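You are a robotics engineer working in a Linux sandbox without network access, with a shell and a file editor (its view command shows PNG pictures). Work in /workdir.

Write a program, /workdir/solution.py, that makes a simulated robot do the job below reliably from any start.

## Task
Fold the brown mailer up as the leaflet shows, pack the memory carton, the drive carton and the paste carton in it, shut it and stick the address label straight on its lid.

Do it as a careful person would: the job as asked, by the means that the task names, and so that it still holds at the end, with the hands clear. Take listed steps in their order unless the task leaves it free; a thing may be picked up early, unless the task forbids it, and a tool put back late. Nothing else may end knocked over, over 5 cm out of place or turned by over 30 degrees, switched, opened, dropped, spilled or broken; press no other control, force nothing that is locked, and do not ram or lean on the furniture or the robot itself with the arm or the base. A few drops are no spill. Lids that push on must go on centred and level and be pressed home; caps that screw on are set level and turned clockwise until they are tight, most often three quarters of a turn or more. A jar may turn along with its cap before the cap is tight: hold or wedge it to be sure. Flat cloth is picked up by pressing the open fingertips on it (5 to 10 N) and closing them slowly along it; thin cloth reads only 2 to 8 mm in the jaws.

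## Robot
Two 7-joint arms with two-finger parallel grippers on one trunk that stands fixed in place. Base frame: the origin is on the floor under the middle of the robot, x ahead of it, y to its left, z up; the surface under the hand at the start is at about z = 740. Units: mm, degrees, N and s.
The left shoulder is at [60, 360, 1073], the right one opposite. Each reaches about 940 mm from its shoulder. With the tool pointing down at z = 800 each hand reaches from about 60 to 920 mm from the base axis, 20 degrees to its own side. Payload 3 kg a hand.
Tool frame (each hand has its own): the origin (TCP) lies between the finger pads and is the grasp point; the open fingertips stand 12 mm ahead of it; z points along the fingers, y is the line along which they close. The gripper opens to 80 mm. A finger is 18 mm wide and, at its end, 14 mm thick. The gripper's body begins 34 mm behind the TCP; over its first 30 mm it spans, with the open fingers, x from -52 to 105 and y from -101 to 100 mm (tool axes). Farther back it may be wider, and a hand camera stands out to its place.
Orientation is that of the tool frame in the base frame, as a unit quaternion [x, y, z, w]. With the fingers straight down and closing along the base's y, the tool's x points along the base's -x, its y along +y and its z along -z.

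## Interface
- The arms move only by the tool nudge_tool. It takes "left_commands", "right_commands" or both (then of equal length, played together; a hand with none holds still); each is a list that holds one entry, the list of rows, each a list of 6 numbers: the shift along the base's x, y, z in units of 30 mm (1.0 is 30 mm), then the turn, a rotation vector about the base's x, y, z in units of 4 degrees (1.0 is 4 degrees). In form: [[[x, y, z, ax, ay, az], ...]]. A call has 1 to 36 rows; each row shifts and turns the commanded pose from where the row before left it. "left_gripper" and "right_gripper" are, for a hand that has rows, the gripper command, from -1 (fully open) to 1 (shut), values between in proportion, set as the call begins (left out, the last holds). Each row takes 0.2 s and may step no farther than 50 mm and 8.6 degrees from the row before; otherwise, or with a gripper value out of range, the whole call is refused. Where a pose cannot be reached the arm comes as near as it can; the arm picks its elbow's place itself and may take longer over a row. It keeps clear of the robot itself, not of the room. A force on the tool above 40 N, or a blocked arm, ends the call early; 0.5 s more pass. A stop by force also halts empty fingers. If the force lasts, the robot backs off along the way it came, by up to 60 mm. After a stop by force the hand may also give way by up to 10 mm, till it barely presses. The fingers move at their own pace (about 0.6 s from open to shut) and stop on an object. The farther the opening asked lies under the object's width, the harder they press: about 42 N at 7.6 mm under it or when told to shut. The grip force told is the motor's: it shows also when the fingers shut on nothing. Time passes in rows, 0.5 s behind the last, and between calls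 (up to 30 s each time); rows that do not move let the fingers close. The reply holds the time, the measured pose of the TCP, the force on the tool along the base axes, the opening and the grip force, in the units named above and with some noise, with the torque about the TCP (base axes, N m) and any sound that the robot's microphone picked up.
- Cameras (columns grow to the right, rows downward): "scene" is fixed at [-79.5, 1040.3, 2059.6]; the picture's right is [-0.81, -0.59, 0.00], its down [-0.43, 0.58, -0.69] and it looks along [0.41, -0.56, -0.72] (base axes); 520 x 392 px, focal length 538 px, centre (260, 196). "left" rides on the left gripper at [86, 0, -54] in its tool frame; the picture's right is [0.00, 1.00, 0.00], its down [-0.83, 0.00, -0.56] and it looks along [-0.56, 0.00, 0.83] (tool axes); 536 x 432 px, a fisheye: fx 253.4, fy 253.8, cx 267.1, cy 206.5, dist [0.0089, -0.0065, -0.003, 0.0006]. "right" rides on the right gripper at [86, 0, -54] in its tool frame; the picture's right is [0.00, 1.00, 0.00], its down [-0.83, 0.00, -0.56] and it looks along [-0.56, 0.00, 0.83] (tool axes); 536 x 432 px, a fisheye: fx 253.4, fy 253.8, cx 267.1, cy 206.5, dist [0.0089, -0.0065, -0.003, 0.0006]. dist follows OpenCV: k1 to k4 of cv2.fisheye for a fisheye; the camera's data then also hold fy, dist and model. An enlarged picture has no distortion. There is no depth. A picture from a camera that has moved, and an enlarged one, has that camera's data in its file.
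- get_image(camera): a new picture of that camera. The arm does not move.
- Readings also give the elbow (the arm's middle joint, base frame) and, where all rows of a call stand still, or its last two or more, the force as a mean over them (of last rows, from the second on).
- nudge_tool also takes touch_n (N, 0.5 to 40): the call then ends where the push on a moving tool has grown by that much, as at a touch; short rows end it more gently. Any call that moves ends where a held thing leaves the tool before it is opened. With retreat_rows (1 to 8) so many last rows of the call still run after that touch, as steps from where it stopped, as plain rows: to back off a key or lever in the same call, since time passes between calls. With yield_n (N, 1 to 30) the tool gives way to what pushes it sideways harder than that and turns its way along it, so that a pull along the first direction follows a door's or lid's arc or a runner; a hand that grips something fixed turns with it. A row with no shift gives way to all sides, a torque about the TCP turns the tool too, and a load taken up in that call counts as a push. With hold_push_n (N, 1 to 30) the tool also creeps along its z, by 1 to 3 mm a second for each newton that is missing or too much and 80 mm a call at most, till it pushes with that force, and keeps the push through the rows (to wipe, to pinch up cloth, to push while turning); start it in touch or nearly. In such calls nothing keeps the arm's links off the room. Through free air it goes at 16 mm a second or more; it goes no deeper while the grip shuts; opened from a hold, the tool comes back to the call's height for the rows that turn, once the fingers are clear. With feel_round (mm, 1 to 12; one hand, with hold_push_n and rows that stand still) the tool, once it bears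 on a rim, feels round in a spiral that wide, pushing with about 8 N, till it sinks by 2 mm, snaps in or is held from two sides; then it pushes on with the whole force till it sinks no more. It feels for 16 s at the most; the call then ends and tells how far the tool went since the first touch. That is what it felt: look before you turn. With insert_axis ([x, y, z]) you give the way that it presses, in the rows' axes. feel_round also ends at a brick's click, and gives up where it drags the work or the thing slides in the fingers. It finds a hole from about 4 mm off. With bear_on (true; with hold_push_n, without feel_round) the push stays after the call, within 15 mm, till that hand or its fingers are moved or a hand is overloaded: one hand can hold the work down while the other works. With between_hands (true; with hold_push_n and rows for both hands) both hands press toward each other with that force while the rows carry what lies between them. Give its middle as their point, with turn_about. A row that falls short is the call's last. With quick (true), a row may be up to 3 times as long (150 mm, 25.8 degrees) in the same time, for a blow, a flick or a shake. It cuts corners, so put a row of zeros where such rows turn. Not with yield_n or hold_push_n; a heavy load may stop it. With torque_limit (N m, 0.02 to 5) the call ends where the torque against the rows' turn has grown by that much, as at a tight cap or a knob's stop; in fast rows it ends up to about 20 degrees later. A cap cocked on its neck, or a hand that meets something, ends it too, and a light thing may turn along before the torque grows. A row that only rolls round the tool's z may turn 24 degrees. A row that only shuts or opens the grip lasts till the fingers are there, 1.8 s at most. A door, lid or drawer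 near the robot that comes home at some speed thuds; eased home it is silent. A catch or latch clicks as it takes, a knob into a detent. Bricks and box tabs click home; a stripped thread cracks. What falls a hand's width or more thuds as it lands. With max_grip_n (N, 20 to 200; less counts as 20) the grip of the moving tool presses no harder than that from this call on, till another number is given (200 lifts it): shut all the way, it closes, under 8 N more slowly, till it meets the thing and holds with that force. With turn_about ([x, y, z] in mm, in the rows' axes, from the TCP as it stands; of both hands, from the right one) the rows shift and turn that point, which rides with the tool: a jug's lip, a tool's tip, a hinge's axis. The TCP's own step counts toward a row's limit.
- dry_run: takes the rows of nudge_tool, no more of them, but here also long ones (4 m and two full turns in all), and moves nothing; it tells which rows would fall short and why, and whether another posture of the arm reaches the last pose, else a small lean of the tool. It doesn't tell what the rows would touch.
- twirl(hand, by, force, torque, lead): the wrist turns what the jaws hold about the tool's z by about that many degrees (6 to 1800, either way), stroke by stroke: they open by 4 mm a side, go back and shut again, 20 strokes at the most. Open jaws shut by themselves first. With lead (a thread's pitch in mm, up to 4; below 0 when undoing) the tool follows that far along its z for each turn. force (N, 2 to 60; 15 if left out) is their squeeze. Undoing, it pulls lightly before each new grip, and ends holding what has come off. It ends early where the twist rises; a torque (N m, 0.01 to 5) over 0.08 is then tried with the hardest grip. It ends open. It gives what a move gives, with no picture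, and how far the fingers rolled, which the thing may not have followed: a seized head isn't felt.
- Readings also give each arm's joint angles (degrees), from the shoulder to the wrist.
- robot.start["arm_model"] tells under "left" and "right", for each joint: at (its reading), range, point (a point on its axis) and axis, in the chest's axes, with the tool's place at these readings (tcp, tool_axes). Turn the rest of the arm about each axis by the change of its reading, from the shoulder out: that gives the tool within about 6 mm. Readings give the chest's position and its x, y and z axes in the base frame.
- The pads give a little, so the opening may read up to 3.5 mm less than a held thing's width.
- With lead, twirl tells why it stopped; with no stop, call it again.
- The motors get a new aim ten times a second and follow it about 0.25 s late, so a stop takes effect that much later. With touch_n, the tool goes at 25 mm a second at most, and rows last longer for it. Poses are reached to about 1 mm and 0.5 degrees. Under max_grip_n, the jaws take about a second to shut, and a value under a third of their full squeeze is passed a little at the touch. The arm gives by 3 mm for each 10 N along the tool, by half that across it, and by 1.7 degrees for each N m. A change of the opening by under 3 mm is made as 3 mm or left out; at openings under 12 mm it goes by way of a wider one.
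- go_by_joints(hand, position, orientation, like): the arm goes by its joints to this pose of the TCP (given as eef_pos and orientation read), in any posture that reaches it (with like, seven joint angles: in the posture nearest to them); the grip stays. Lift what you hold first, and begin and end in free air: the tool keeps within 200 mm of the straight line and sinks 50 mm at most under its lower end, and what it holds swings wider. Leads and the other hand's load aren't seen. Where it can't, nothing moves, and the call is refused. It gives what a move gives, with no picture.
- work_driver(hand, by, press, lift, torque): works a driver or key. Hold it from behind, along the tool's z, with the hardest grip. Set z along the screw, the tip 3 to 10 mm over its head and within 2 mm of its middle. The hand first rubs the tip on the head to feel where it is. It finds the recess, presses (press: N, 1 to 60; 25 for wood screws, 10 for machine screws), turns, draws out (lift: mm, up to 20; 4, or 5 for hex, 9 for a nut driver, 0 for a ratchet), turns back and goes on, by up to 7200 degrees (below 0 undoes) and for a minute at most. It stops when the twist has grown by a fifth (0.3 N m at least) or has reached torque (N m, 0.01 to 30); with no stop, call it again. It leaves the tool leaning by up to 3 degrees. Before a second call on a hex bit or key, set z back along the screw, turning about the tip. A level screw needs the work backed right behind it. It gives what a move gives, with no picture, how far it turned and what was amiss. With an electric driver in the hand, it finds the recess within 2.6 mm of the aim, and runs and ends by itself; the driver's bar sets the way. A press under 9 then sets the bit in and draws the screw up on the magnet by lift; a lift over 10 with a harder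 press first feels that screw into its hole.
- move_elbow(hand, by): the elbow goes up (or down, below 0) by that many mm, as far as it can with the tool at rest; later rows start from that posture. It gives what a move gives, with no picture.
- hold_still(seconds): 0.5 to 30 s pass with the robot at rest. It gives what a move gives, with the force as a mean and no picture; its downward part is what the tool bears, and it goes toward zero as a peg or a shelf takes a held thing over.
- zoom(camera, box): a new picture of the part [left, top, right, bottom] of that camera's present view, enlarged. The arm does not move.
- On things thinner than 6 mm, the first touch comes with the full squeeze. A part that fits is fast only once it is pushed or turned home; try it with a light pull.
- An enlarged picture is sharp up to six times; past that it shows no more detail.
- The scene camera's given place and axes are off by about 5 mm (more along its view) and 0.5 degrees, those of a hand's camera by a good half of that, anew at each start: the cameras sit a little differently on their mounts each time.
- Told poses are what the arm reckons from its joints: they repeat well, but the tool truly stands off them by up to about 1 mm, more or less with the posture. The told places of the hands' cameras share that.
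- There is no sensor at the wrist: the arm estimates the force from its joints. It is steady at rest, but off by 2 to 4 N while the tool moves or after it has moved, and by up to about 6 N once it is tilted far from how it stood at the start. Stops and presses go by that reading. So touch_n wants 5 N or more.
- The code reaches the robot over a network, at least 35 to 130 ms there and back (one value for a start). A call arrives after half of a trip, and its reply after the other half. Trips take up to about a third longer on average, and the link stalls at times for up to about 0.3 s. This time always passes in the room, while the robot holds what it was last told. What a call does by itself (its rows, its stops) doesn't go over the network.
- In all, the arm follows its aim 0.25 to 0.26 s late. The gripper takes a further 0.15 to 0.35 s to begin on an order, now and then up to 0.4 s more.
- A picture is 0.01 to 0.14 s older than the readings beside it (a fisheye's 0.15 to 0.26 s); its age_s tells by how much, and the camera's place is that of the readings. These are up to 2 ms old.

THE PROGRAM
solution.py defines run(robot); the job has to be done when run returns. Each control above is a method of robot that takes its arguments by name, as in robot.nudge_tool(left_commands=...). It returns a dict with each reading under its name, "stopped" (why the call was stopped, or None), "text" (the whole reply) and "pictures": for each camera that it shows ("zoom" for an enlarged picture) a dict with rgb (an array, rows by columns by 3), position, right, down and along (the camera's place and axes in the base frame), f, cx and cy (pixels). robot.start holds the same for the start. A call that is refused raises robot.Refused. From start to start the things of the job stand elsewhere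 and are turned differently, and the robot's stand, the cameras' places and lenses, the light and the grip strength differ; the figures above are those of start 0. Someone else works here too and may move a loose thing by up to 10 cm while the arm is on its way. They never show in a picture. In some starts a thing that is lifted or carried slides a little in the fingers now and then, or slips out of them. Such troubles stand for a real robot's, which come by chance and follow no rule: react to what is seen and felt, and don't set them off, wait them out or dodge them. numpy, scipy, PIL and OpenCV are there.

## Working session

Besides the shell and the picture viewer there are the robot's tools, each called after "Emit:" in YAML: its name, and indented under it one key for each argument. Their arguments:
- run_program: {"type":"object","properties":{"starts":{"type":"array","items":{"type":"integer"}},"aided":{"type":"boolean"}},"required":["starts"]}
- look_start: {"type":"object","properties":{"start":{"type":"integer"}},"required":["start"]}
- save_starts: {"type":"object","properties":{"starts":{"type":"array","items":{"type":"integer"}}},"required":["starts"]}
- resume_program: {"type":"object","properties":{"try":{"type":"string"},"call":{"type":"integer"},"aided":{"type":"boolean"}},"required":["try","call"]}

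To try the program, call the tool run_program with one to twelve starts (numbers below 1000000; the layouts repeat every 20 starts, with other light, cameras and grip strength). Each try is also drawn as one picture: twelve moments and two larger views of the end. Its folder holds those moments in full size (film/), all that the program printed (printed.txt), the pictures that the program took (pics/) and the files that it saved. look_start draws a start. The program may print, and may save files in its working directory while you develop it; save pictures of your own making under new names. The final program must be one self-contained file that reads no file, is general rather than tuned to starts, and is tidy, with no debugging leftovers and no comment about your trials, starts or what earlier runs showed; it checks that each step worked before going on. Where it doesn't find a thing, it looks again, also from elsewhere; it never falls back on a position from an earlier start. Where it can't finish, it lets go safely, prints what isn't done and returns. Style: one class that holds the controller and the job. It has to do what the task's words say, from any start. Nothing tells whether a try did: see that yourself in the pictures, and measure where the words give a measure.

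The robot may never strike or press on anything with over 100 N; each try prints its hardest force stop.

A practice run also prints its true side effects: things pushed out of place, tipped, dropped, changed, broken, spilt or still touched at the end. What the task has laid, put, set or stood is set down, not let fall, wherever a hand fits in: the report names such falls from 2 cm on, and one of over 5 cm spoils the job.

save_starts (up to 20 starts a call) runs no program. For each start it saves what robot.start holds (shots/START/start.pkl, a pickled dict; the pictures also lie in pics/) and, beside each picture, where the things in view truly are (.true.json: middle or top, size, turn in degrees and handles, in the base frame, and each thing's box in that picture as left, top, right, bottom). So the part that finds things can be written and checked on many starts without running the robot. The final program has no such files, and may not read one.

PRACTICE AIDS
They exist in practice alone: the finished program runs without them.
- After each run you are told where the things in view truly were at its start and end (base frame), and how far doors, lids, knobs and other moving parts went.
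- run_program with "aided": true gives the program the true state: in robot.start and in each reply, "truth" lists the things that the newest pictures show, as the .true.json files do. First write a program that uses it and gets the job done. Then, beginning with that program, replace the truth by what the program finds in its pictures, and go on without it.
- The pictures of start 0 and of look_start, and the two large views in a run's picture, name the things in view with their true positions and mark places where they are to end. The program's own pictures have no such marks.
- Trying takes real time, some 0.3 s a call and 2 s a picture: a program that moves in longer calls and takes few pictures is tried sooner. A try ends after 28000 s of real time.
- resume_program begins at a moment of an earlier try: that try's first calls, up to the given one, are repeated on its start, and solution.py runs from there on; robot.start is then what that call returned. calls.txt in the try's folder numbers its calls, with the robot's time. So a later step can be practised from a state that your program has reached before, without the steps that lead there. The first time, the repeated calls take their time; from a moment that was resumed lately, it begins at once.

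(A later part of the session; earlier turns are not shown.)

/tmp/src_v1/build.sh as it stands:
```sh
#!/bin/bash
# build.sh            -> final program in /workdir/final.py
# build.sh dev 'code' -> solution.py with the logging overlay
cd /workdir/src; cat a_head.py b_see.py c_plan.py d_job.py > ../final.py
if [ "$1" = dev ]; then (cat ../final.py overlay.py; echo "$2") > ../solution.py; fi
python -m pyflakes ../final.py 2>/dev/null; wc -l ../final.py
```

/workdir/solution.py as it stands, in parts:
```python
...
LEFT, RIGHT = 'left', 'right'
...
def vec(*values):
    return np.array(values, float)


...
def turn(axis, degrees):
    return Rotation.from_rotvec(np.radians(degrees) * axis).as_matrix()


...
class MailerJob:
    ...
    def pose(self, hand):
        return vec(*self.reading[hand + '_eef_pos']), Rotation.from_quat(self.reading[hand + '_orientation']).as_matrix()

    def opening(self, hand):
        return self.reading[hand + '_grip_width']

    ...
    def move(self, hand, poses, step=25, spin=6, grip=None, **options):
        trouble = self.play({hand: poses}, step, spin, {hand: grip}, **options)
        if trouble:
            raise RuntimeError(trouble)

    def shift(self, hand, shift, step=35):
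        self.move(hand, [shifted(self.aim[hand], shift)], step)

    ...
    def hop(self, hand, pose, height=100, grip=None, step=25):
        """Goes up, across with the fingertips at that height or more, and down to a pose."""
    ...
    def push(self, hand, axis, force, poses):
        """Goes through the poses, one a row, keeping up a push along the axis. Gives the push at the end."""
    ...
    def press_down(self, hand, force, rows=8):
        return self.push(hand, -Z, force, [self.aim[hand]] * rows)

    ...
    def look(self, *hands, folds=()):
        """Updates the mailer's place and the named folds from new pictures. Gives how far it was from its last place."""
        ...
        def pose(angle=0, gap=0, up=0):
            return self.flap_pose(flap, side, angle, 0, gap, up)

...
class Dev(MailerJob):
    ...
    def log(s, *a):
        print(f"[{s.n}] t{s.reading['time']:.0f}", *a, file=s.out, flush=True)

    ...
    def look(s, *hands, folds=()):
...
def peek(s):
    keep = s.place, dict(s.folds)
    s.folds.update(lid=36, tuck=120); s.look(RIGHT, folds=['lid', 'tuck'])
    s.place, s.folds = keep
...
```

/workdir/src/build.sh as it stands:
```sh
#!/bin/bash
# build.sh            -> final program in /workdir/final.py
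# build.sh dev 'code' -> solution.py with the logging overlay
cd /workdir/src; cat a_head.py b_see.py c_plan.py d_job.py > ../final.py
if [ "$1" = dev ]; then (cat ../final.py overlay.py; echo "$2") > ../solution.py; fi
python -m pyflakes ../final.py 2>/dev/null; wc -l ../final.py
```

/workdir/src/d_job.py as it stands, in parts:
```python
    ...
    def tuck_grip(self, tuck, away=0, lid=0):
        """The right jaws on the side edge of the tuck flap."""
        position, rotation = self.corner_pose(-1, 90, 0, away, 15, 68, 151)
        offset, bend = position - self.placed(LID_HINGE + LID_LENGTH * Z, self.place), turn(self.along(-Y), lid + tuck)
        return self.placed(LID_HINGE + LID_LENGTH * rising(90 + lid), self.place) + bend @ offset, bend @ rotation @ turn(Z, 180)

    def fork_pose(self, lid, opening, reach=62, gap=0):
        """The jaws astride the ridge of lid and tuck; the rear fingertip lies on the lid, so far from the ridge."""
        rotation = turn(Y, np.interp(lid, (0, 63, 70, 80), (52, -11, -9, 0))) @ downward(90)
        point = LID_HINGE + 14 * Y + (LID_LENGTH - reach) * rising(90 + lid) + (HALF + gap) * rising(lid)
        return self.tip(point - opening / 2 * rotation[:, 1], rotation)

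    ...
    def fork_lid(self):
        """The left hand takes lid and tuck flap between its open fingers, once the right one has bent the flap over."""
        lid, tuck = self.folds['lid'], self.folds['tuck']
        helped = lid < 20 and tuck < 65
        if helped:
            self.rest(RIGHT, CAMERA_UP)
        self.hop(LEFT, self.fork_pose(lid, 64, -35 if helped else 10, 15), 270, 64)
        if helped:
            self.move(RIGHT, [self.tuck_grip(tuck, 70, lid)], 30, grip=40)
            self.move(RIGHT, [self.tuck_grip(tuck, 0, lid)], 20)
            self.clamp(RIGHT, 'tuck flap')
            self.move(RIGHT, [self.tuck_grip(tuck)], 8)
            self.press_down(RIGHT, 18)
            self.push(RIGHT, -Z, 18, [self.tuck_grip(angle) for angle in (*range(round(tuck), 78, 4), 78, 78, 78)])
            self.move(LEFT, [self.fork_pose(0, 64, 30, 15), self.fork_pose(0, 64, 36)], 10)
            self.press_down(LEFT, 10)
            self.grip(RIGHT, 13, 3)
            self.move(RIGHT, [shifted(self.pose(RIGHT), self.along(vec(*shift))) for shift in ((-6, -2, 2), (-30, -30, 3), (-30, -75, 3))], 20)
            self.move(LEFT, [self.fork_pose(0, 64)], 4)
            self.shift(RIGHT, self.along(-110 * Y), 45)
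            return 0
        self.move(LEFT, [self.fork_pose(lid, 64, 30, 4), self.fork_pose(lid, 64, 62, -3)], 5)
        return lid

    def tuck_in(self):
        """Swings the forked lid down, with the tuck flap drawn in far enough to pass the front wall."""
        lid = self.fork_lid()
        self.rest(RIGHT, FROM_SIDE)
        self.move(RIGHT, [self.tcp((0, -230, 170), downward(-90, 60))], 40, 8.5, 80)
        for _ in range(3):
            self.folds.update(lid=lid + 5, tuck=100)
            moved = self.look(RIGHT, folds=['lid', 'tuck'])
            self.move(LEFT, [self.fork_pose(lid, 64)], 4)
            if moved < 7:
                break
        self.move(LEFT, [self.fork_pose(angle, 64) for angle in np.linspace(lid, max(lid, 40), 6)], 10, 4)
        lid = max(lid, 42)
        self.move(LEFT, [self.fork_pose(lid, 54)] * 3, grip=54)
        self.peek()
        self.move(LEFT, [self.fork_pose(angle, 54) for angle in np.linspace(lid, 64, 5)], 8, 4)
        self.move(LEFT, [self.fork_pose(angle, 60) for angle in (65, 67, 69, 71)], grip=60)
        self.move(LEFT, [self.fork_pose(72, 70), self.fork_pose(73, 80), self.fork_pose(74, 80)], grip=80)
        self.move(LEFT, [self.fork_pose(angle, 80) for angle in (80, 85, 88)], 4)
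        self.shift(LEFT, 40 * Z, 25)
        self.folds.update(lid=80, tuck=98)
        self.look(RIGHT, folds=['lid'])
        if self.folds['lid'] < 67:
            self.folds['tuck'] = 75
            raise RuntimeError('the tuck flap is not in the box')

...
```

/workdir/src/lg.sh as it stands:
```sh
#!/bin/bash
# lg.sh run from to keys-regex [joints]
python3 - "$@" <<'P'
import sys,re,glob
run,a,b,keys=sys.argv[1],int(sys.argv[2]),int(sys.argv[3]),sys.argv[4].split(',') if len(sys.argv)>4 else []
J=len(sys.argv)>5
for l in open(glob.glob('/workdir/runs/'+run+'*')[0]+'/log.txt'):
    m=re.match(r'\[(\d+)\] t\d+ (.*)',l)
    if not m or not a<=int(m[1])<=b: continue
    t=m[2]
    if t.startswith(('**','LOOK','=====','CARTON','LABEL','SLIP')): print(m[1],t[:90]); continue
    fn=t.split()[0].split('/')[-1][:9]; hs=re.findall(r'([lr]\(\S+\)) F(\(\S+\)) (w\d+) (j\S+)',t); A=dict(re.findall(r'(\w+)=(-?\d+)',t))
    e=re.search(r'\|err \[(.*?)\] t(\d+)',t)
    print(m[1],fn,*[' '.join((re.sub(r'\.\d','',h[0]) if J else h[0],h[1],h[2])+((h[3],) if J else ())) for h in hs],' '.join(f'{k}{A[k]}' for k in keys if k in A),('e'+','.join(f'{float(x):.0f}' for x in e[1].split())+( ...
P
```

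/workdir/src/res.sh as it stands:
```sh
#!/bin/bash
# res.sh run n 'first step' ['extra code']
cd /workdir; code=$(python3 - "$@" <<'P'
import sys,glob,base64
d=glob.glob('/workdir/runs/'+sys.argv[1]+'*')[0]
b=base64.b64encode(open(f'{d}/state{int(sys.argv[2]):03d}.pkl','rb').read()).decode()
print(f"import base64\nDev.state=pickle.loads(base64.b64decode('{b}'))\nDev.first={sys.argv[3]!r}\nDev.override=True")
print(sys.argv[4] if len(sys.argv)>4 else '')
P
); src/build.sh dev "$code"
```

```bash
cd /workdir; src/lg.sh 084_start174 497 560 L,TF,e
```

```text
497 fork_lid r(56.5,-79.6,223.8) (-0,-2,5) w3  e-1,-1,0 
498 push r(57.7,-79.9,223.8) (-0,-1,18) w3  e-1,-1,0 
499 ** JUMP brown mailer [41.  4.  3.]
499 push r(13.5,-80.1,190.0) (1,-1,4) w3 L14 TF58 e-42,-5,-1 t4 
500 ** JUMP brown mailer [-23.  -2.  -3.]
500 fork_lid l(50.0,14.1,176.4) (7,-2,1) w64 L9 TF65 e-19,-3,-4 t1 
501 push l(49.7,14.3,168.7) (5,0,8) w65 L8 TF67 e-14,-2,-4 
502 grip r(13.0,-79.8,190.2) (2,-2,2) w12 L10 TF64 e-15,-2,-4 
503 fork_lid r(-17.6,-154.8,194.6) (0,1,4) w12 L11 TF63 e-15,-2,-4 
504 fork_lid l(47.3,13.4,152.4) (4,-1,8) w66 L13 TF91 e-14,-2,-3 
505 fork_lid r(-17.6,-265.2,194.6) (2,-1,2) w12 L13 TF92 e-14,-2,-3 
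506 rest r(-0.1,-316.6,300.9) (1,2,2) w12 L13 TF94 e-13,-2,-3 
507 swing r(9.4,-342.5,310.0) (-1,-2,2) w12 L13 TF94 e-13,-2,-3 
508 tuck_in r(-0.6,-230.0,169.1) (-1,-2,6) w80 L13 TF95 e-13,-2,-3 
510 LOOK ('right',) [0.93, 0.98] moved 16.2 err [ 0.4  0.7 -1. ] lid 14/13 tuck 92/95
511 tuck_in l(45.5,13.0,151.2) (-1,-3,4) w64 L7 TF104 e-1,-0,-1 
513 LOOK ('right',) [0.96, 0.97] moved 1.4 err [ 0.4  0.3 -1.2] lid 11/7 tuck 115/104
514 tuck_in l(47.2,13.1,149.1) (-2,-2,5) w65 L6 TF111 e0,0,-1 
515 tuck_in l(-1.3,14.2,124.4) (3,-3,4) w64 L33 TF116 e4,0,-0 
516 tuck_in l(1.6,14.4,122.8) (-1,-3,7) w54 L34 TF128 e4,0,-0 
518 LOOK ('right',) [0.99, 0.98] moved 4.5 err [ 1.5  0.3 -1.2] lid 39/34 tuck 120/128
519 tuck_in l(-4.3,14.5,116.9) (1,-3,4) w54 L41 TF128 e4,0,-0 
519 HELD   
520 tuck_in l(-13.9,13.8,100.6) (1,-1,7) w55 L57 TF128 e4,0,-0 
521 tuck_in l(-18.8,13.0,96.5) (-0,-1,8) w60 L64 TF119 e4,1,-0 
522 tuck_in l(-28.4,13.4,94.2) (1,-2,5) w80 L66 TF105 e7,1,-0 
523 tuck_in l(-30.6,13.6,85.8) (-1,-1,5) w80 L85 TF95 e7,1,-0 
524 tuck_in l(-30.9,14.1,124.0) (0,-2,-2) w80 L73 TF102 e7,1,-0 
526 LOOK ('right',) [0.96, 0.97] moved 7.6 err [ 1.   0.9 -1. ] lid 74/73
527 hop l(-32.1,-0.5,128.8) (1,-3,-1) w0 L73 TF102 e1,1,-1 
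528 shut_lid l(-31.6,-0.5,87.4) (-1,-3,3) w0 L86 TF93 e0,1,-1 
529 push l(-31.3,-0.7,79.5) (-5,0,19) w0 L92 TF88 e0,1,-1 
530 shut_lid l(-31.4,-0.2,157.6) (-0,-2,-2) w0 L92 TF88 e0,1,-1 
531 hop l(-25.1,255.4,178.4) (0,-2,-0) w0 L92 e0,1,-1 
532 hop r(-24.8,-255.2,180.3) (-2,-0,2) w80 L92 e0,1,-1 
536 LOOK ('left', 'right') [0.97, 0.97] moved 3.8 err [-0.5 -1.5 -0.1] lid 92/92
536 ===== stick the label on
536 END L92 e-0,-2,-0 
```

```bash
cd /workdir; cp src/d_job.py /tmp/d_job_083.py; python3 - <<'P'
s=open('/workdir/src/d_job.py').read()
s=s.replace("""            self.move(RIGHT, [self.tuck_grip(tuck)], 8)
            self.press_down(RIGHT, 18)
            self.push(RIGHT, -Z, 18, [self.tuck_grip(angle) for angle in (*range(round(tuck), 78, 4), 78, 78, 78)])
            self.move(LEFT, [self.fork_pose(0, 64, 30, 15), self.fork_pose(0, 64, 36)], 10)
""","""            self.move(RIGHT, [self.tuck_grip(tuck, 0, -5)], 8)
            self.press_down(RIGHT, 18)
            self.push(RIGHT, -Z, 18, [self.tuck_grip(angle, 0, -5) for angle in (*range(round(tuck), 83, 4), 83, 83, 83)])
            self.move(LEFT, [self.fork_pose(-5, 64, 30, 15), self.fork_pose(-5, 64, 36)], 10)
""").replace("self.move(LEFT, [self.fork_pose(0, 64)], 4)","self.move(LEFT, [self.fork_pose(-5, 64, 50), self.fork_pose(0, 64)], 4)").replace("self.hop(LEFT, self.fork_pose(lid, 64, -35 if helped else 10, 15), 270, 64)","self.hop(LEFT, self.fork_pose(-5, 64, -35, 15) if helped else self.fork_pose(lid, 64, 10, 15), 270, 64)")
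open('/workdir/src/d_job.py','w').write(s)
P
src/res.sh 082_start174 489 'shut the lid' "Dev.override=False; Dev.last='stick'"; sed -i 's/self.push(RIGHT, -Z, 18, \[self.tuck_grip(angle, 0, -5) for angle in (\*range(round(tuck), 83, 4)/self.push(RIGHT, -Z, 13, [self.tuck_grip(angle, 0, -5) for angle in (*range(round(tuck), 83, 8)/' solution.py; grep -n 'self.push(RIGHT, -Z' solution.py
```

```text
1637 ../final.py
1365:            self.push(RIGHT, -Z, 13, [self.tuck_grip(angle, 0, -5) for angle in (*range(round(tuck), 83, 8), 83, 83, 83)])
```

Emit:
resume_program:
  try: "082_start174"
  call: 489
  aided: true

```text
start 174: the program ran to its end; ended at 946 s after 126 calls; force stops 0; side effects: none; picture: runs/085_start174/film.png
truly, at the start (base frame, mm): brown mailer middle [451.0, 35.0, 741.0], turned -82.0 degrees; memory carton middle [798.0, -246.0, 748.0], turned 85.0 degrees; brown mailer inside top [455.0, 36.0, 743.0], turned -82.0 degrees; drive carton middle [484.0, -247.0, 748.0], turned 158.0 degrees; paste carton middle [646.0, -228.0, 748.0], turned -40.0 degrees; address label middle [600.0, 312.0, 815.0], turned -72.0 degrees; brown mailer left back ear middle [522.0, 167.0, 741.0], turned to 0.0 degrees (shut 90.0, open 0.0); brown mailer left outer wall middle [432.0, 166.0, 741.0], turned to -0.0 degrees (shut 90.0, open 0.0); brown mailer left wall top middle [427.0, 203.0, 741.0], turned to 0.0 degrees (shut 90.0, open 0.0); brown mailer left lid wing middle [613.0, 172.0, 741.0], turned to 0.0 degrees (shut 90.0, open 0.0); brown mailer left inner wall middle [422.0, 240.0, 741.0], turned to 0.0 degrees (shut 90.0, open 0.0); brown mailer back wall middle [541.0, 48.0, 741.0], turned to -0.0 degrees (shut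 90.0, open 0.0); label feeder middle [639.0, 325.0, 777.0], turned -72.0 degrees; brown mailer lid middle [629.0, 61.0, 741.0], turned to -0.0 degrees (shut 90.0, open 0.0); brown mailer left front ear middle [346.0, 141.0, 741.0], turned to -0.0 degrees (shut 90.0, open 0.0); brown mailer front wall middle [362.0, 22.0, 741.0], turned to -0.0 degrees (shut 90.0, open 0.0)
truly, at the end (base frame, mm): drive carton middle [774.0, -78.0, 751.0], turned -8.0 degrees; paste carton middle [778.0, -12.0, 751.0], turned 171.0 degrees; address label middle [600.0, 312.0, 815.0], turned -72.0 degrees; label feeder middle [639.0, 325.0, 777.0], turned -72.0 degrees; blue memory module middle [672.0, 505.0, 753.0], turned -90.0 degrees; red wireless card middle [729.0, 512.0, 753.0], turned -90.0 degrees; blue memory module middle [672.0, 599.0, 753.0], turned -90.0 degrees; purple usb board middle [786.0, 494.0, 755.0], turned -90.0 degrees; card rest middle [732.0, 552.0, 745.0], turned -90.0 degrees; brown mailer right lid wing middle [773.0, -96.0, 825.0], turned to 88.8 degrees (shut 90.0, open 0.0); brown mailer right wall top middle [775.0, -104.0, 810.0], turned to 86.8 degrees (shut 90.0, open 0.0); brown mailer right outer wall middle [775.0, -107.0, 776.0], turned to 89.6 degrees (shut 90.0, open 0.0); brown mailer tuck flap middle [729.0, -2.0, 872.0], turned to 52.7 degrees (shut 90.0, open 0.0); brown mailer left lid wing middle [797.0, 78.0, 825.0], turned to 88.3 degrees (shut 90.0, open 0.0); brown mailer right inner wall middle [776.0, -100.0, 776.0], turned to 92.6 degrees (shut 90.0, open 0.0); brown mailer left wall top middle [801.0, 85.0, 810.0], turned to 86.8 degrees (shut 90.0, open 0.0)
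truly, parts that move: brown mailer left back ear turns from 90 (shut) to 0 (open) degrees: 0 at the start, 0 to 0 on the way, 0 at the end; brown mailer left outer wall turns from 90 (shut) to 0 (open) degrees: -0 at the start, -0 to 89.6 on the way, 89.6 at the end; brown mailer left wall top turns from 90 (shut) to 0 (open) degrees: 0 at the start, 0 to 87.3 on the way, 86.8 at the end; brown mailer left lid wing turns from 90 (shut) to 0 (open) degrees: 0 at the start, 0 to 89 on the way, 88.3 at the end; brown mailer left inner wall turns from 90 (shut) to 0 (open) degrees: 0 at the start, 0 to 92.6 on the way, 92.6 at the end; brown mailer back wall turns from 90 (shut) to 0 (open) degrees: -0 at the start, -0 to 91.1 on the way, 91.1 at the end; brown mailer lid turns from 90 (shut) to 0 (open) degrees: -0 at the start, -2.4 to 86.2 on the way, 49.7 at the end; brown mailer left front ear turns from 90 (shut) to 0 (open) degrees: -0 at the start, -0 to -0 on the way, -0 at the end
615 calls, 23 notes
```

```bash
cd /workdir; src/lg.sh 085_start174 497 530 L,TF,e
```

```text
497 fork_lid r(70.4,-79.4,223.4) (0,-1,3) w3 L-2 TF-2 e-2,-1,-1 t1 
498 push r(71.8,-79.7,223.3) (-1,-3,18) w3 L-2 e-2,-1,-1 t1 
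499 ** JUMP brown mailer [46.  5.  1.]
499 push r(23.1,-79.6,189.0) (0,-1,4) w3 L14 TF59 e-48,-6,-1 t3 
500 ** JUMP brown mailer [-28.  -3.  -2.]
500 fork_lid l(55.8,13.7,175.8) (6,-2,1) w64 L7 TF68 e-20,-3,-5 
501 push l(56.1,13.9,168.3) (4,0,10) w66 L7 TF69 e-19,-3,-5 
502 grip r(22.4,-80.2,188.7) (1,-0,3) w12 L9 TF68 e-19,-3,-5 
503 fork_lid r(-7.7,-155.7,192.5) (-1,1,1) w12 L10 TF66 e-19,-3,-5 
504 fork_lid l(46.2,12.9,153.9) (2,-2,10) w66 L19 TF73 e-19,-3,-5 
505 fork_lid r(-8.0,-265.6,192.9) (2,-0,1) w12 L20 TF73 e-19,-3,-5 
506 rest r(2.6,-317.4,301.2) (2,1,3) w12 L19 TF75 e-19,-3,-5 
507 swing r(9.0,-342.4,310.1) (1,-2,2) w12 L20 TF75 e-19,-3,-5 
508 tuck_in r(-0.2,-230.4,169.7) (-2,-3,3) w80 L20 TF75 e-19,-3,-5 
510 LOOK ('right',) [0.9, 0.98] moved 25.3 err [ 0.2 -0.  -0.8] lid 21/20 tuck 72/75
511 tuck_in l(44.6,12.6,152.6) (-3,-2,8) w65 L17 TF94 e0,-0,-1 t3 
513 LOOK ('right',) [0.93, 0.96] moved 3.1 err [ 2.3  2.1 -0.7] lid 16/17 tuck 92/95
514 tuck_in l(44.9,13.4,151.6) (-3,-1,6) w65 L16 TF95 e-6,-2,0 
515 tuck_in l(-4.2,13.5,125.4) (0,-2,2) w64 L53 TF72 e-17,-3,0 
516 tuck_in l(-1.7,13.6,123.6) (-2,-3,2) w55 L56 TF74 e-22,-4,0 
518 LOOK ('right',) [0.68, 0.68, 0.86, 0.96] moved 23.8 err [ 0.   0.4 -0.9] lid 58/56 tuck 72
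519 tuck_in l(-14.2,13.9,97.2) (-1,-3,2) w54 L74 TF60 e-31,-7,0 
520 tuck_in l(-19.2,14.2,92.9) (-0,-3,1) w60 L78 TF53 e-29,-6,0 
521 tuck_in l(-29.1,13.9,91.6) (0,-2,1) w80 L79 TF53 e-26,-5,-1 
522 tuck_in l(-29.9,14.1,85.8) (-3,1,7) w80 L86 TF45 e-25,-5,-1 
523 tuck_in l(-30.5,14.2,122.9) (0,-2,-3) w80 L59 TF46 e-20,-4,-2 
525 LOOK ('right',) [0.85, 0.94] moved 20.4 err [-0.6 -0.7 -0.9] lid 62/59
525 ** FAIL shut the lid the tuck flap is not in the box
526 let_go l(-49.4,14.8,123.0) (1,-2,-3) w80 L59 TF47 e-1,-1,-1 
527 let_go l(-50.1,15.4,202.9) (0,-3,-2) w80 L48 TF47 e-1,-1,-1 
528 let_go r(-60.2,-230.5,170.0) (0,-1,4) w80 L48 TF47 e-1,-1,-1 
529 let_go r(-66.1,-299.2,209.4) (-1,-1,3) w80 L48 TF47 e-1,-1,-1 
530 rest l(27.3,248.3,299.7) (-2,-2,-0) w80 TF47 e-1,-1,-1 
```

```bash
cd /workdir; src/lg.sh 085_start174 531 580 L,TF,e
```

```text
531 swing l(65.3,365.4,310.1) (0,-2,0) w80 L48 TF47 e-1,-1,-1 
532 rest r(-62.6,-328.0,299.9) (-1,-2,3) w80 L48 TF47 e-1,-1,-1 
533 swing r(-59.8,-343.2,310.0) (-2,-1,1) w80 TF47 e-1,-1,-1 
534 hop l(-24.0,256.0,230.1) (-1,-2,-0) w80 L48 TF47 e-1,-1,-1 
535 hop r(-25.9,-255.0,229.6) (-2,-2,3) w80 TF47 e-1,-1,-1 
539 LOOK ('left', 'right') [0.85, 0.95] moved 4.0 err [-0.5  0.9  0.6] lid 51/48 tuck 44/47
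540 hop l(-18.3,255.1,282.0) (-2,-3,-3) w80 L48 TF47 e-0,1,1 
541 hop l(-41.4,14.9,282.5) (0,-2,0) w64 L48 TF47 e-0,1,1 
542 hop l(-41.8,14.0,158.0) (-1,-2,-0) w64 L48 TF47 e-0,1,1 
543 ** JUMP brown mailer [24.  3.  0.]
543 fork_lid l(-12.9,14.4,112.1) (-2,-2,1) w64 L65 TF55 e-24,-2,2 
544 rest r(-57.3,-313.5,300.0) (-1,-1,0) w80 L65 TF55 e-26,-2,2 
545 swing r(-69.8,-342.9,309.9) (-3,0,4) w80 L65 TF54 e-26,-2,2 
546 tuck_in r(-0.5,-229.6,169.8) (-3,-3,2) w80 L65 TF54 e-26,-2,2 
548 LOOK ('right',) [0.91, 0.98] moved 28.8 err [-0.8  0.1 -0.4] lid 67/65 tuck 119/54
548 ** FOLD tuck 119/54
549 ** JUMP brown mailer [26.  3.  0.]
549 tuck_in l(-10.1,15.1,113.7) (-2,-3,-1) w64 L64 TF56 e-27,-3,2 
551 LOOK ('right',) [0.93, 0.93] moved 30.3 err [ 0.   0.  -0.6] lid 80/64 tuck 120/56
551 ** FOLD lid 80/64
551 ** FOLD tuck 120/56
552 ** JUMP brown mailer [26.  0.  0.]
552 tuck_in l(-10.8,14.5,114.1) (-2,-2,1) w64 L63 TF57 e-26,0,1 
554 LOOK ('right',) [0.91, 0.96] moved 29.9 err [ 0.4  0.5 -1. ] lid 64/63 tuck 100/57
554 ** FOLD tuck 100/57
555 ** JUMP brown mailer [26.  1.  0.]
555 tuck_in l(-11.2,14.5,113.9) (-1,-1,1) w64 L63 TF58 e-26,-0,1 
556 tuck_in l(-11.1,14.4,114.1) (-1,-2,1) w64 L63 TF58 e-26,-0,1 
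557 tuck_in l(-5.9,14.4,113.7) (-2,-2,1) w54 L65 TF58 e-32,-2,0 
559 LOOK ('right',) [0.57, 0.57, 0.81, 0.93] moved 33.8 err [ 0.5 -0.4 -1.1] lid 70/65 tuck 52
560 tuck_in l(-14.2,14.4,99.0) (1,-3,2) w54 L73 TF56 e-34,-2,0 
561 tuck_in l(-19.3,14.7,94.2) (1,-2,2) w60 L77 TF53 e-32,-2,0 
562 tuck_in l(-29.4,14.7,92.6) (2,-3,3) w80 L78 TF53 e-30,-2,0 
563 tuck_in l(-30.6,14.4,86.3) (-1,-2,5) w80 L86 TF50 e-29,-2,0 
564 tuck_in l(-30.2,14.8,125.3) (0,-2,-3) w80 L58 TF50 e-25,-2,-1 
566 LOOK ('right',) [0.62, 0.62, 0.87, 0.93] moved 25.2 err [-0.1  0.2 -0.5] lid 60/58
566 ** FAIL shut the lid the tuck flap is not in the box
567 let_go l(-54.8,15.8,125.0) (0,-2,-2) w80 L58 TF50 e-0,0,-0 
568 let_go l(-55.8,15.9,204.3) (-1,-2,-2) w80 L50 TF50 e-0,0,-0 
569 let_go r(-79.6,-226.0,169.9) (-0,-1,3) w80 L50 TF50 e-0,0,-0 
570 let_go r(-71.9,-294.5,210.3) (1,-1,2) w80 L50 TF50 e-0,0,-0 
571 rest l(-63.5,251.9,300.5) (-0,-3,-1) w80 TF50 e-0,0,-0 
572 swing l(-68.0,372.0,309.9) (-0,-3,-1) w80 L50 TF50 e-0,0,-0 
573 rest r(-115.3,-328.6,299.8) (1,1,4) w80 TF50 e-0,0,-0 
574 swing r(-136.7,-345.6,309.7) (-2,-1,2) w80 TF50 e-0,0,-0 
575 hop l(-25.2,255.0,229.8) (-1,-2,1) w80 L50 TF50 e-0,0,-0 
576 hop r(-25.3,-255.4,229.6) (0,-1,1) w80 TF50 e-0,0,-0 
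580 LOOK ('left', 'right') [0.85, 0.95] moved 2.2 err [-1.4  0.1  0.1] lid 52/50 tuck 47/50
```

```bash
cd /workdir; cp /tmp/d_job_083.py src/d_job.py; python3 - <<'P'
s=open('/workdir/src/d_job.py').read()
s=s.replace("""            self.press_down(RIGHT, 18)
            self.push(RIGHT, -Z, 18, [self.tuck_grip(angle) for angle in (*range(round(tuck), 78, 4), 78, 78, 78)])
""","""            self.press_down(RIGHT, 20)
            self.push(RIGHT, -Z, 23, [self.tuck_grip(angle) for angle in (*range(round(tuck), 78, 4), 78, 78, 78)])
""")
s=s.replace("""            moved = self.look(RIGHT, folds=['lid', 'tuck'])
            self.move(LEFT, [self.fork_pose(lid, 64)], 4)
""","""            moved = self.look(RIGHT, folds=['lid', 'tuck'])
            if self.folds['tuck'] < 84:
                self.shift(LEFT, 90 * Z, 15)
                raise RuntimeError('the tuck flap is not bent far enough')
            self.move(LEFT, [self.fork_pose(lid, 64)], 4)
""")
s=s.replace("        self.peek()\n","")
open('/workdir/src/d_job.py','w').write(s)
P
src/res.sh 082_start174 489 'shut the lid' "Dev.override=False; Dev.last='stick'"; sed -i 's/range(round(tuck), 78, 4)/range(round(tuck), 78, 8)/' solution.py; grep -n 'self.push(RIGHT, -Z' solution.py
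```

```text
1639 ../final.py
1365:            self.push(RIGHT, -Z, 23, [self.tuck_grip(angle) for angle in (*range(round(tuck), 78, 8), 78, 78, 78)])
```

Emit:
resume_program:
  try: "082_start174"
  call: 489
  aided: true

```text
start 174: the program ran to its end; ended at 813 s after 45 calls; force stops 0; side effects: none; picture: runs/086_start174/film.png
truly, at the start (base frame, mm): brown mailer middle [451.0, 35.0, 741.0], turned -82.0 degrees; memory carton middle [798.0, -246.0, 748.0], turned 85.0 degrees; brown mailer inside top [455.0, 36.0, 743.0], turned -82.0 degrees; drive carton middle [484.0, -247.0, 748.0], turned 158.0 degrees; paste carton middle [646.0, -228.0, 748.0], turned -40.0 degrees; address label middle [600.0, 312.0, 815.0], turned -72.0 degrees; brown mailer left back ear middle [522.0, 167.0, 741.0], turned to 0.0 degrees (shut 90.0, open 0.0); brown mailer left outer wall middle [432.0, 166.0, 741.0], turned to -0.0 degrees (shut 90.0, open 0.0); brown mailer left wall top middle [427.0, 203.0, 741.0], turned to 0.0 degrees (shut 90.0, open 0.0); brown mailer left lid wing middle [613.0, 172.0, 741.0], turned to 0.0 degrees (shut 90.0, open 0.0); brown mailer left inner wall middle [422.0, 240.0, 741.0], turned to 0.0 degrees (shut 90.0, open 0.0); brown mailer back wall middle [541.0, 48.0, 741.0], turned to -0.0 degrees (shut 90.0, open 0.0); label feeder middle [639.0, 325.0, 777.0], turned -72.0 degrees; brown mailer lid middle [629.0, 61.0, 741.0], turned to -0.0 degrees (shut 90.0, open 0.0); brown mailer left front ear middle [346.0, 141.0, 741.0], turned to -0.0 degrees (shut 90.0, open 0.0); brown mailer front wall middle [362.0, 22.0, 741.0], turned to -0.0 degrees (shut 90.0, open 0.0)
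truly, at the end (base frame, mm): address label middle [600.0, 312.0, 815.0], turned -72.0 degrees; brown mailer left wall top middle [495.0, 74.0, 810.0], turned to 86.9 degrees (shut 90.0, open 0.0); brown mailer right wall top middle [513.0, -115.0, 810.0], turned to 86.8 degrees (shut 90.0, open 0.0); brown mailer left outer wall middle [495.0, 78.0, 776.0], turned to 89.6 degrees (shut 90.0, open 0.0); brown mailer right outer wall middle [513.0, -119.0, 776.0], turned to 89.6 degrees (shut 90.0, open 0.0); brown mailer left inner wall middle [496.0, 70.0, 776.0], turned to 92.5 degrees (shut 90.0, open 0.0); brown mailer right inner wall middle [512.0, -112.0, 776.0], turned to 92.6 degrees (shut 90.0, open 0.0); label feeder middle [639.0, 325.0, 777.0], turned -72.0 degrees; brown mailer lid middle [504.0, -21.0, 807.0], turned to 91.5 degrees (shut 90.0, open 0.0); brown mailer front wall middle [447.0, -26.0, 775.0], turned to 89.3 degrees (shut 90.0, open 0.0)
truly, parts that move: brown mailer left back ear turns from 90 (shut) to 0 (open) degrees: 0 at the start, 0 to 0 on the way, 0 at the end; brown mailer left outer wall turns from 90 (shut) to 0 (open) degrees: -0 at the start, -0 to 89.6 on the way, 89.6 at the end; brown mailer left wall top turns from 90 (shut) to 0 (open) degrees: 0 at the start, 0 to 87.3 on the way, 86.9 at the end; brown mailer left lid wing turns from 90 (shut) to 0 (open) degrees: 0 at the start, 0 to 89.1 on the way, 89.1 at the end; brown mailer left inner wall turns from 90 (shut) to 0 (open) degrees: 0 at the start, 0 to 92.5 on the way, 92.5 at the end; brown mailer back wall turns from 90 (shut) to 0 (open) degrees: -0 at the start, -0 to 91.1 on the way, 90.9 at the end; brown mailer lid turns from 90 (shut) to 0 (open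) degrees: -0 at the start, -0 to 91.5 on the way, 91.5 at the end; brown mailer left front ear turns from 90 (shut) to 0 (open) degrees: -0 at the start, -0 to -0 on the way, -0 at the end
534 calls, 0 notes
```

```bash
cd /workdir; src/lg.sh 086_start174 497 526 L,TF,e
```

```text
497 fork_lid r(57.0,-80.0,223.7) (-1,0,3) w3  e-1,0,0 
498 push r(57.9,-80.0,223.3) (-1,-1,20) w3  e-1,0,0 
499 push r(13.3,-80.2,186.2) (-2,-2,12) w3 L7 TF72 e-14,-1,0 
500 fork_lid l(51.1,14.5,177.2) (10,-1,2) w64 L7 TF72 e-14,-1,-1 
501 push l(51.6,14.9,168.4) (9,-1,5) w64 L6 TF72 e-14,-1,-1 
502 grip r(10.4,-80.2,186.4) (1,-0,3) w12 L9 TF68 e-13,-1,-1 
503 fork_lid r(-17.2,-154.8,185.2) (1,1,3) w12 L9 TF67 e-13,-1,-1 
504 fork_lid l(45.9,13.3,152.1) (4,1,8) w66 L13 TF91 e-13,-1,-1 
505 fork_lid r(-17.2,-264.6,185.0) (0,-0,2) w12 L13 TF92 e-13,-1,-1 
506 rest r(0.7,-316.4,300.3) (3,0,6) w12 L13 TF94 e-10,-1,-1 
507 swing r(9.2,-342.9,309.3) (-0,-1,2) w12 L13 TF95 e-10,-1,-1 
508 tuck_in r(-0.1,-229.6,170.5) (-0,-4,3) w80 L13 TF95 e-10,0,-1 
510 LOOK ('right',) [0.91, 0.98] moved 13.2 err [ 1.2  0.7 -2. ] lid 15/13 tuck 92/95
511 tuck_in l(43.8,12.9,150.7) (-2,1,5) w65 L7 TF105 e1,1,-2 
513 LOOK ('right',) [0.95, 0.98] moved 1.0 err [ 1.5  0.4 -1.6] lid 9/7 tuck 103/106
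514 tuck_in l(43.6,12.9,150.5) (-2,1,4) w65 L7 TF106 e2,0,-2 
515 tuck_in l(-0.8,13.3,125.3) (3,-2,4) w64 L32 TF116 e4,0,-1 
516 tuck_in l(1.6,13.7,125.2) (-1,-3,3) w54 L32 TF127 e6,1,-1 
516 HELD   
517 tuck_in l(1.7,13.5,124.8) (-3,-1,9) w54 L33 TF127 e6,1,-1 
518 tuck_in l(-14.4,13.5,100.1) (-0,-2,8) w54 L57 TF128 e4,0,-1 
519 tuck_in l(-18.7,13.5,96.3) (-0,-1,7) w61 L63 TF119 e4,0,-1 
520 tuck_in l(-29.5,13.3,93.0) (2,-2,4) w80 L68 TF104 e8,1,-1 
521 tuck_in l(-31.0,13.4,84.7) (-1,-1,5) w80 L86 TF93 e8,1,-1 
522 tuck_in l(-31.0,14.3,122.6) (1,-3,-2) w80 L74 TF102 e8,0,-1 
524 LOOK ('right',) [0.97, 0.98] moved 7.4 err [ 0.2 -0.2 -0.5] lid 76/74
525 hop l(-31.8,-0.3,128.5) (-0,-3,-2) w0 L74 TF102 e0,-0,-0 
526 shut_lid l(-32.3,-0.2,86.3) (-0,-3,1) w0 L87 TF92 e-1,-0,-0 
```

```bash
cd /workdir; src/res.sh 082_start174 489 'shut the lid' "Dev.override=False; Dev.last='stick'"; python3 - <<'P'
s=open('/workdir/solution.py').read()
s=s.replace("            self.push(RIGHT, -Z, 23, [self.tuck_grip(angle) for angle in (*range(round(tuck), 78, 4), 78, 78, 78)])\n",
"""            poses = [self.tuck_grip(angle) for angle in (*range(round(tuck), 78, 4), 78, 78, 78)]
            self.push(RIGHT, -Z, 15, poses)
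""")
open('/workdir/solution.py','w').write(s)
P
```

```text
1639 ../final.py
```

Emit:
resume_program:
  try: "082_start174"
  call: 489
  aided: true

```text
start 174: the program ran to its end; ended at 816 s after 45 calls; force stops 0; side effects: none; picture: runs/087_start174/film.png
truly, at the start (base frame, mm): brown mailer middle [451.0, 35.0, 741.0], turned -82.0 degrees; memory carton middle [798.0, -246.0, 748.0], turned 85.0 degrees; brown mailer inside top [455.0, 36.0, 743.0], turned -82.0 degrees; drive carton middle [484.0, -247.0, 748.0], turned 158.0 degrees; paste carton middle [646.0, -228.0, 748.0], turned -40.0 degrees; address label middle [600.0, 312.0, 815.0], turned -72.0 degrees; brown mailer left back ear middle [522.0, 167.0, 741.0], turned to 0.0 degrees (shut 90.0, open 0.0); brown mailer left outer wall middle [432.0, 166.0, 741.0], turned to -0.0 degrees (shut 90.0, open 0.0); brown mailer left wall top middle [427.0, 203.0, 741.0], turned to 0.0 degrees (shut 90.0, open 0.0); brown mailer left lid wing middle [613.0, 172.0, 741.0], turned to 0.0 degrees (shut 90.0, open 0.0); brown mailer left inner wall middle [422.0, 240.0, 741.0], turned to 0.0 degrees (shut 90.0, open 0.0); brown mailer back wall middle [541.0, 48.0, 741.0], turned to -0.0 degrees (shut 90.0, open 0.0); label feeder middle [639.0, 325.0, 777.0], turned -72.0 degrees; brown mailer lid middle [629.0, 61.0, 741.0], turned to -0.0 degrees (shut 90.0, open 0.0); brown mailer left front ear middle [346.0, 141.0, 741.0], turned to -0.0 degrees (shut 90.0, open 0.0); brown mailer front wall middle [362.0, 22.0, 741.0], turned to -0.0 degrees (shut 90.0, open 0.0)
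truly, at the end (base frame, mm): address label middle [600.0, 312.0, 815.0], turned -72.0 degrees; brown mailer left wall top middle [494.0, 76.0, 810.0], turned to 86.9 degrees (shut 90.0, open 0.0); brown mailer right wall top middle [512.0, -114.0, 810.0], turned to 86.8 degrees (shut 90.0, open 0.0); brown mailer left outer wall middle [493.0, 79.0, 776.0], turned to 89.6 degrees (shut 90.0, open 0.0); brown mailer right outer wall middle [512.0, -117.0, 776.0], turned to 89.6 degrees (shut 90.0, open 0.0); brown mailer right lid wing middle [513.0, -106.0, 782.0], turned to 89.1 degrees (shut 90.0, open 0.0); brown mailer left inner wall middle [494.0, 72.0, 776.0], turned to 92.5 degrees (shut 90.0, open 0.0); brown mailer right inner wall middle [512.0, -110.0, 776.0], turned to 92.6 degrees (shut 90.0, open 0.0); label feeder middle [639.0, 325.0, 777.0], turned -72.0 degrees; brown mailer lid middle [503.0, -19.0, 807.0], turned to 91.5 degrees (shut 90.0, open 0.0); brown mailer front wall middle [446.0, -25.0, 775.0], turned to 89.3 degrees (shut 90.0, open 0.0)
truly, parts that move: brown mailer left back ear turns from 90 (shut) to 0 (open) degrees: 0 at the start, 0 to 0 on the way, 0 at the end; brown mailer left outer wall turns from 90 (shut) to 0 (open) degrees: -0 at the start, -0 to 89.6 on the way, 89.6 at the end; brown mailer left wall top turns from 90 (shut) to 0 (open) degrees: 0 at the start, 0 to 87.3 on the way, 86.9 at the end; brown mailer left lid wing turns from 90 (shut) to 0 (open) degrees: 0 at the start, 0 to 89.1 on the way, 89.1 at the end; brown mailer left inner wall turns from 90 (shut) to 0 (open) degrees: 0 at the start, 0 to 92.5 on the way, 92.5 at the end; brown mailer back wall turns from 90 (shut) to 0 (open) degrees: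 -0 at the start, -0 to 91.1 on the way, 90.9 at the end; brown mailer lid turns from 90 (shut) to 0 (open) degrees: -0 at the start, -0.1 to 91.5 on the way, 91.5 at the end; brown mailer left front ear turns from 90 (shut) to 0 (open) degrees: -0 at the start, -0 to -0 on the way, -0 at the end
534 calls, 1 notes
```

```bash
cd /workdir; src/lg.sh 087_start174 497 540 L,TF,e; grep -n '^ *499' runs/087_start174/calls.txt | cut -c1-600; sed -n '499,500p' runs/087_start174/calls.txt | cut -c1-400
```

```text
497 fork_lid r(57.0,-80.0,223.2) (0,-1,5) w3  e-1,0,0 
498 push r(57.9,-79.9,222.9) (0,-0,21) w3  e-1,0,0 
499 ** JUMP brown mailer [15.  1.  0.]
499 push r(13.2,-80.0,186.2) (-2,-0,12) w3 L8 TF70 e-16,-1,0 
500 fork_lid l(50.7,14.8,176.9) (7,-2,2) w64 L8 TF70 e-16,-1,-1 
501 push l(51.2,14.6,168.0) (7,-1,5) w64 L8 TF70 e-15,-1,-2 
502 grip r(9.9,-80.5,186.2) (-1,0,3) w12 L10 TF66 e-14,-1,-2 
503 fork_lid r(-17.5,-154.7,186.4) (1,-1,2) w12 L10 TF66 e-14,-1,-2 
504 fork_lid l(47.0,13.0,152.1) (3,1,9) w66 L14 TF90 e-14,-1,-2 
505 fork_lid r(-17.2,-264.7,186.4) (2,1,3) w12 L14 TF91 e-14,-1,-2 
506 rest r(0.8,-317.2,300.0) (0,-2,2) w12 L13 TF94 e-12,-1,-2 
507 swing r(9.5,-342.8,310.3) (1,0,2) w12 L13 TF95 e-11,-1,-2 
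508 tuck_in r(-0.5,-229.4,169.2) (0,-1,5) w80 L13 TF95 e-11,-1,-1 
510 LOOK ('right',) [0.91, 0.97] moved 12.5 err [ 1.3  0.4 -0.7] lid 14/13 tuck 92/95
511 tuck_in l(44.1,13.2,150.8) (-2,2,5) w65 L8 TF105 e1,0,-1 
513 LOOK ('right',) [0.95, 0.98] moved 0.6 err [ 1.   0.3 -0.5] lid 10/8 tuck 103/106
514 tuck_in l(44.5,13.0,150.6) (-3,1,5) w65 L8 TF106 e1,0,-0 
515 tuck_in l(-5.1,13.2,124.9) (2,-3,5) w64 L39 TF110 e3,0,-0 
516 tuck_in l(-1.9,13.0,123.3) (1,-2,3) w54 L38 TF125 e5,1,-0 
516 HELD   
517 tuck_in l(0.6,13.7,123.2) (-2,-3,5) w54 L37 TF127 e4,0,-0 
518 tuck_in l(-14.5,13.8,100.2) (1,-1,6) w54 L58 TF127 e4,0,-0 
519 tuck_in l(-19.6,13.8,96.3) (-1,-0,6) w62 L64 TF116 e4,0,-0 
520 tuck_in l(-29.3,13.9,93.6) (2,-1,4) w80 L67 TF105 e8,0,-0 
521 tuck_in l(-31.0,14.0,85.3) (0,-1,5) w79 L85 TF94 e8,0,-0 
522 tuck_in l(-31.1,14.5,123.9) (1,-3,-2) w80 L85 TF94 e8,0,-0 
524 LOOK ('right',) [0.95, 0.98] moved 8.8 err [-0.3  0.5 -0.9] lid 88/85
525 hop l(-32.2,-0.2,129.6) (0,-1,-0) w0 L85 TF94 e-0,0,-1 
526 shut_lid l(-32.0,-0.0,88.3) (-1,-2,4) w0 L86 TF93 e-0,0,-1 
527 push l(-31.8,-0.2,79.6) (-5,2,18) w0 L92 TF88 e-0,0,-1 
528 shut_lid l(-32.5,0.7,158.7) (-1,-3,-2) w0 L92 TF88 e-0,0,-1 
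529 hop l(-25.8,255.8,179.5) (-0,-4,-1) w0 L92 e-0,0,-1 
530 hop r(-25.4,-255.1,180.0) (-3,2,2) w80 L92 e-0,0,-1 
534 LOOK ('left', 'right') [0.97, 0.97] moved 1.2 err [-1.1  1.2 -0.8] lid 92/92
534 ===== stick the label on
534 END L92 e-1,1,-1 
499:499 763.4 s nudge_tool
499 763.4 s nudge_tool
500 765.8 s nudge_tool
```

```bash
cd /workdir; src/res.sh 082_start174 489 'shut the lid' "Dev.override=False; Dev.last='stick'"; python3 - <<'P'
s=open('/workdir/solution.py').read()
s=s.replace("            self.push(RIGHT, -Z, 23, [self.tuck_grip(angle) for angle in (*range(round(tuck), 78, 4), 78, 78, 78)])\n",
"""            for a in range(0, 78, 16):
                self.push(RIGHT, -Z, 20, [self.tuck_grip(min(a + d, 78)) for d in (0, 4, 8, 12, 16, 16, 16, 16, 16)])
                rot = Rotation.from_matrix(self.pose(RIGHT)[1] @ self.tuck_grip(0)[1].T).magnitude()
                self.log('** TQ', np.round(vec(*self.reading['right_wrist_torque']) @ turn(Z, self.place[2]) * 100), np.degrees(rot).round(1), self.opening(RIGHT))
            self.log(self.reading['text'])
""")
open('/workdir/solution.py','w').write(s)
P
```

```text
1639 ../final.py
```

Emit:
resume_program:
  try: "082_start174"
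  call: 489
  aided: true

```text
start 174: the program ran to its end; ended at 817 s after 46 calls; force stops 0; side effects: none; picture: runs/088_start174/film.png
truly, at the start (base frame, mm): brown mailer middle [451.0, 35.0, 741.0], turned -82.0 degrees; memory carton middle [798.0, -246.0, 748.0], turned 85.0 degrees; brown mailer inside top [455.0, 36.0, 743.0], turned -82.0 degrees; drive carton middle [484.0, -247.0, 748.0], turned 158.0 degrees; paste carton middle [646.0, -228.0, 748.0], turned -40.0 degrees; address label middle [600.0, 312.0, 815.0], turned -72.0 degrees; brown mailer left back ear middle [522.0, 167.0, 741.0], turned to 0.0 degrees (shut 90.0, open 0.0); brown mailer left outer wall middle [432.0, 166.0, 741.0], turned to -0.0 degrees (shut 90.0, open 0.0); brown mailer left wall top middle [427.0, 203.0, 741.0], turned to 0.0 degrees (shut 90.0, open 0.0); brown mailer left lid wing middle [613.0, 172.0, 741.0], turned to 0.0 degrees (shut 90.0, open 0.0); brown mailer left inner wall middle [422.0, 240.0, 741.0], turned to 0.0 degrees (shut 90.0, open 0.0); brown mailer back wall middle [541.0, 48.0, 741.0], turned to -0.0 degrees (shut 90.0, open 0.0); label feeder middle [639.0, 325.0, 777.0], turned -72.0 degrees; brown mailer lid middle [629.0, 61.0, 741.0], turned to -0.0 degrees (shut 90.0, open 0.0); brown mailer left front ear middle [346.0, 141.0, 741.0], turned to -0.0 degrees (shut 90.0, open 0.0); brown mailer front wall middle [362.0, 22.0, 741.0], turned to -0.0 degrees (shut 90.0, open 0.0)
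truly, at the end (base frame, mm): address label middle [600.0, 312.0, 815.0], turned -72.0 degrees; brown mailer right wall top middle [503.0, -114.0, 810.0], turned to 86.9 degrees (shut 90.0, open 0.0); brown mailer left wall top middle [488.0, 75.0, 810.0], turned to 87.0 degrees (shut 90.0, open 0.0); brown mailer right outer wall middle [503.0, -118.0, 776.0], turned to 89.6 degrees (shut 90.0, open 0.0); brown mailer left outer wall middle [488.0, 79.0, 776.0], turned to 89.6 degrees (shut 90.0, open 0.0); brown mailer right inner wall middle [503.0, -111.0, 776.0], turned to 92.5 degrees (shut 90.0, open 0.0); brown mailer left inner wall middle [489.0, 72.0, 776.0], turned to 92.4 degrees (shut 90.0, open 0.0); label feeder middle [639.0, 325.0, 777.0], turned -72.0 degrees; brown mailer lid middle [496.0, -20.0, 807.0], turned to 91.5 degrees (shut 90.0, open 0.0); brown mailer front wall middle [439.0, -24.0, 775.0], turned to 89.4 degrees (shut 90.0, open 0.0)
truly, parts that move: brown mailer left back ear turns from 90 (shut) to 0 (open) degrees: 0 at the start, 0 to 0 on the way, 0 at the end; brown mailer left outer wall turns from 90 (shut) to 0 (open) degrees: -0 at the start, -0 to 89.6 on the way, 89.6 at the end; brown mailer left wall top turns from 90 (shut) to 0 (open) degrees: 0 at the start, 0 to 87.3 on the way, 87 at the end; brown mailer left lid wing turns from 90 (shut) to 0 (open) degrees: 0 at the start, 0 to 89.1 on the way, 89.1 at the end; brown mailer left inner wall turns from 90 (shut) to 0 (open) degrees: 0 at the start, 0 to 92.4 on the way, 92.4 at the end; brown mailer back wall turns from 90 (shut) to 0 (open) degrees: -0 at the start, -0 to 91.1 on the way, 90.9 at the end; brown mailer lid turns from 90 (shut) to 0 (open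) degrees: -0 at the start, -0.1 to 91.5 on the way, 91.5 at the end; brown mailer left front ear turns from 90 (shut) to 0 (open) degrees: -0 at the start, -0 to -0 on the way, -0 at the end
535 calls, 0 notes
```

```bash
cd /workdir; src/lg.sh 088_start174 497 516 L,TF,e; grep -A6 '^\[503\].*TQ' runs/088_start174/log.txt | cut -c1-300
```

```text
497 fork_lid r(57.0,-80.0,223.2) (0,-1,5) w3  e-1,0,0 
498 push r(57.9,-79.9,222.9) (0,-0,21) w3  e-1,0,0 
499 push r(45.0,-79.8,221.0) (-2,-2,19) w3 L6 TF13 e-1,0,0 t4 
499 ** TQ [-25.  -9. -20.] 16.3 2.6
500 push r(34.0,-79.9,215.0) (-1,-1,19) w3 L10 TF29 e-2,0,0 t6 
500 ** TQ [-24. -13.   8.] 32.7 2.6
501 push r(24.1,-79.8,206.6) (-0,-1,19) w3 L10 TF46 e-2,0,0 t6 
501 ** TQ [-40. -10.  10.] 48.8 2.6
502 push r(17.8,-79.6,195.6) (-1,-3,18) w3 L8 TF64 e-2,-1,0 t5 
502 ** TQ [-25. -39.   1.] 65.0 2.9
503 push r(13.7,-79.6,184.2) (2,-3,17) w3 L8 TF80 e-2,-1,0 t4 
503 ** TQ [-27. -30.  38.] 78.8 3.4
503 time:   
504 fork_lid l(49.2,14.1,176.2) (6,-1,0) w64 TF83 e-2,-1,0 
505 push l(49.4,14.0,164.0) (2,-1,9) w65 TF86 e-2,0,-1 
506 grip r(12.8,-79.5,182.4) (-0,-1,2) w14 L3 TF86 e-2,0,-1 
506 HELD   
507 grip r(13.3,-79.1,179.6) (1,-1,6) w13 L4 TF85 e-2,0,-1 t1 
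508 fork_lid r(-17.2,-154.2,182.7) (1,1,2) w14 L3 TF85 e-2,0,-1 
509 fork_lid l(47.5,13.8,150.3) (-0,0,5) w64 L4 TF106 e-2,0,-1 
510 fork_lid r(-17.0,-264.9,183.2) (4,2,3) w14 L4 TF106 e-2,0,-1 
511 rest r(0.6,-316.7,300.4) (1,0,3) w14 L4 TF107 e-2,0,-1 
512 swing r(9.5,-342.6,310.1) (-1,-3,3) w14 L4 TF107 e-2,0,-1 
513 tuck_in r(-0.7,-229.9,169.7) (-1,-1,3) w80 L4 TF107 e-2,0,-1 
515 LOOK ('right',) [0.98, 0.97] moved 5.2 err [ 1.6  0.7 -1.7] lid 6/4 tuck 104/107
516 tuck_in l(47.1,14.8,149.3) (-2,1,4) w64 L3 TF108 e-0,-0,-2 
[503] t769 ** TQ [-27. -30.  38.] 78.8 3.4
[503] t769 time: 769.2
left_eef_pos: [553.8, -0.6, 987.4]
left_orientation: [0.61, 0.672, -0.312, -0.282]
left_contact_force: [0.9, -0.5, -1.2]
left_mean force: [0.79, -0.56, -1.18]
left_wrist_torque: [0.18, 0.06, -0.11]
```

```bash
cd /workdir; python3 - <<'P'
s=open('/workdir/src/d_job.py').read()
s=s.replace("            self.push(RIGHT, -Z, 23, [self.tuck_grip(angle) for angle in (*range(round(tuck), 78, 4), 78, 78, 78)])\n",
"""            for angle in range(round(tuck), 78, 16):
                self.push(RIGHT, -Z, 20, [self.tuck_grip(min(angle + more, 78)) for more in (0, 4, 8, 12, 16, 16, 16, 16, 16)])
""")
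open('/workdir/src/d_job.py','w').write(s)
P
src/res.sh 082_start174 489 'shut the lid' "Dev.override=False; Dev.last='stick'"; python3 - <<'P'
s=open('/workdir/solution.py').read()
s=s.replace("            for angle in range(round(tuck), 78, 16):\n",
"""            first = not hasattr(self, 'once'); self.once = 1
            if first: self.push(RIGHT, -Z, 10, [self.tuck_grip(angle) for angle in (*range(round(tuck), 78, 8), 78, 78, 78)])
            for angle in range(round(tuck), 0 if first else 78, 16):
""")
open('/workdir/solution.py','w').write(s)
P
```

```text
1640 ../final.py
```

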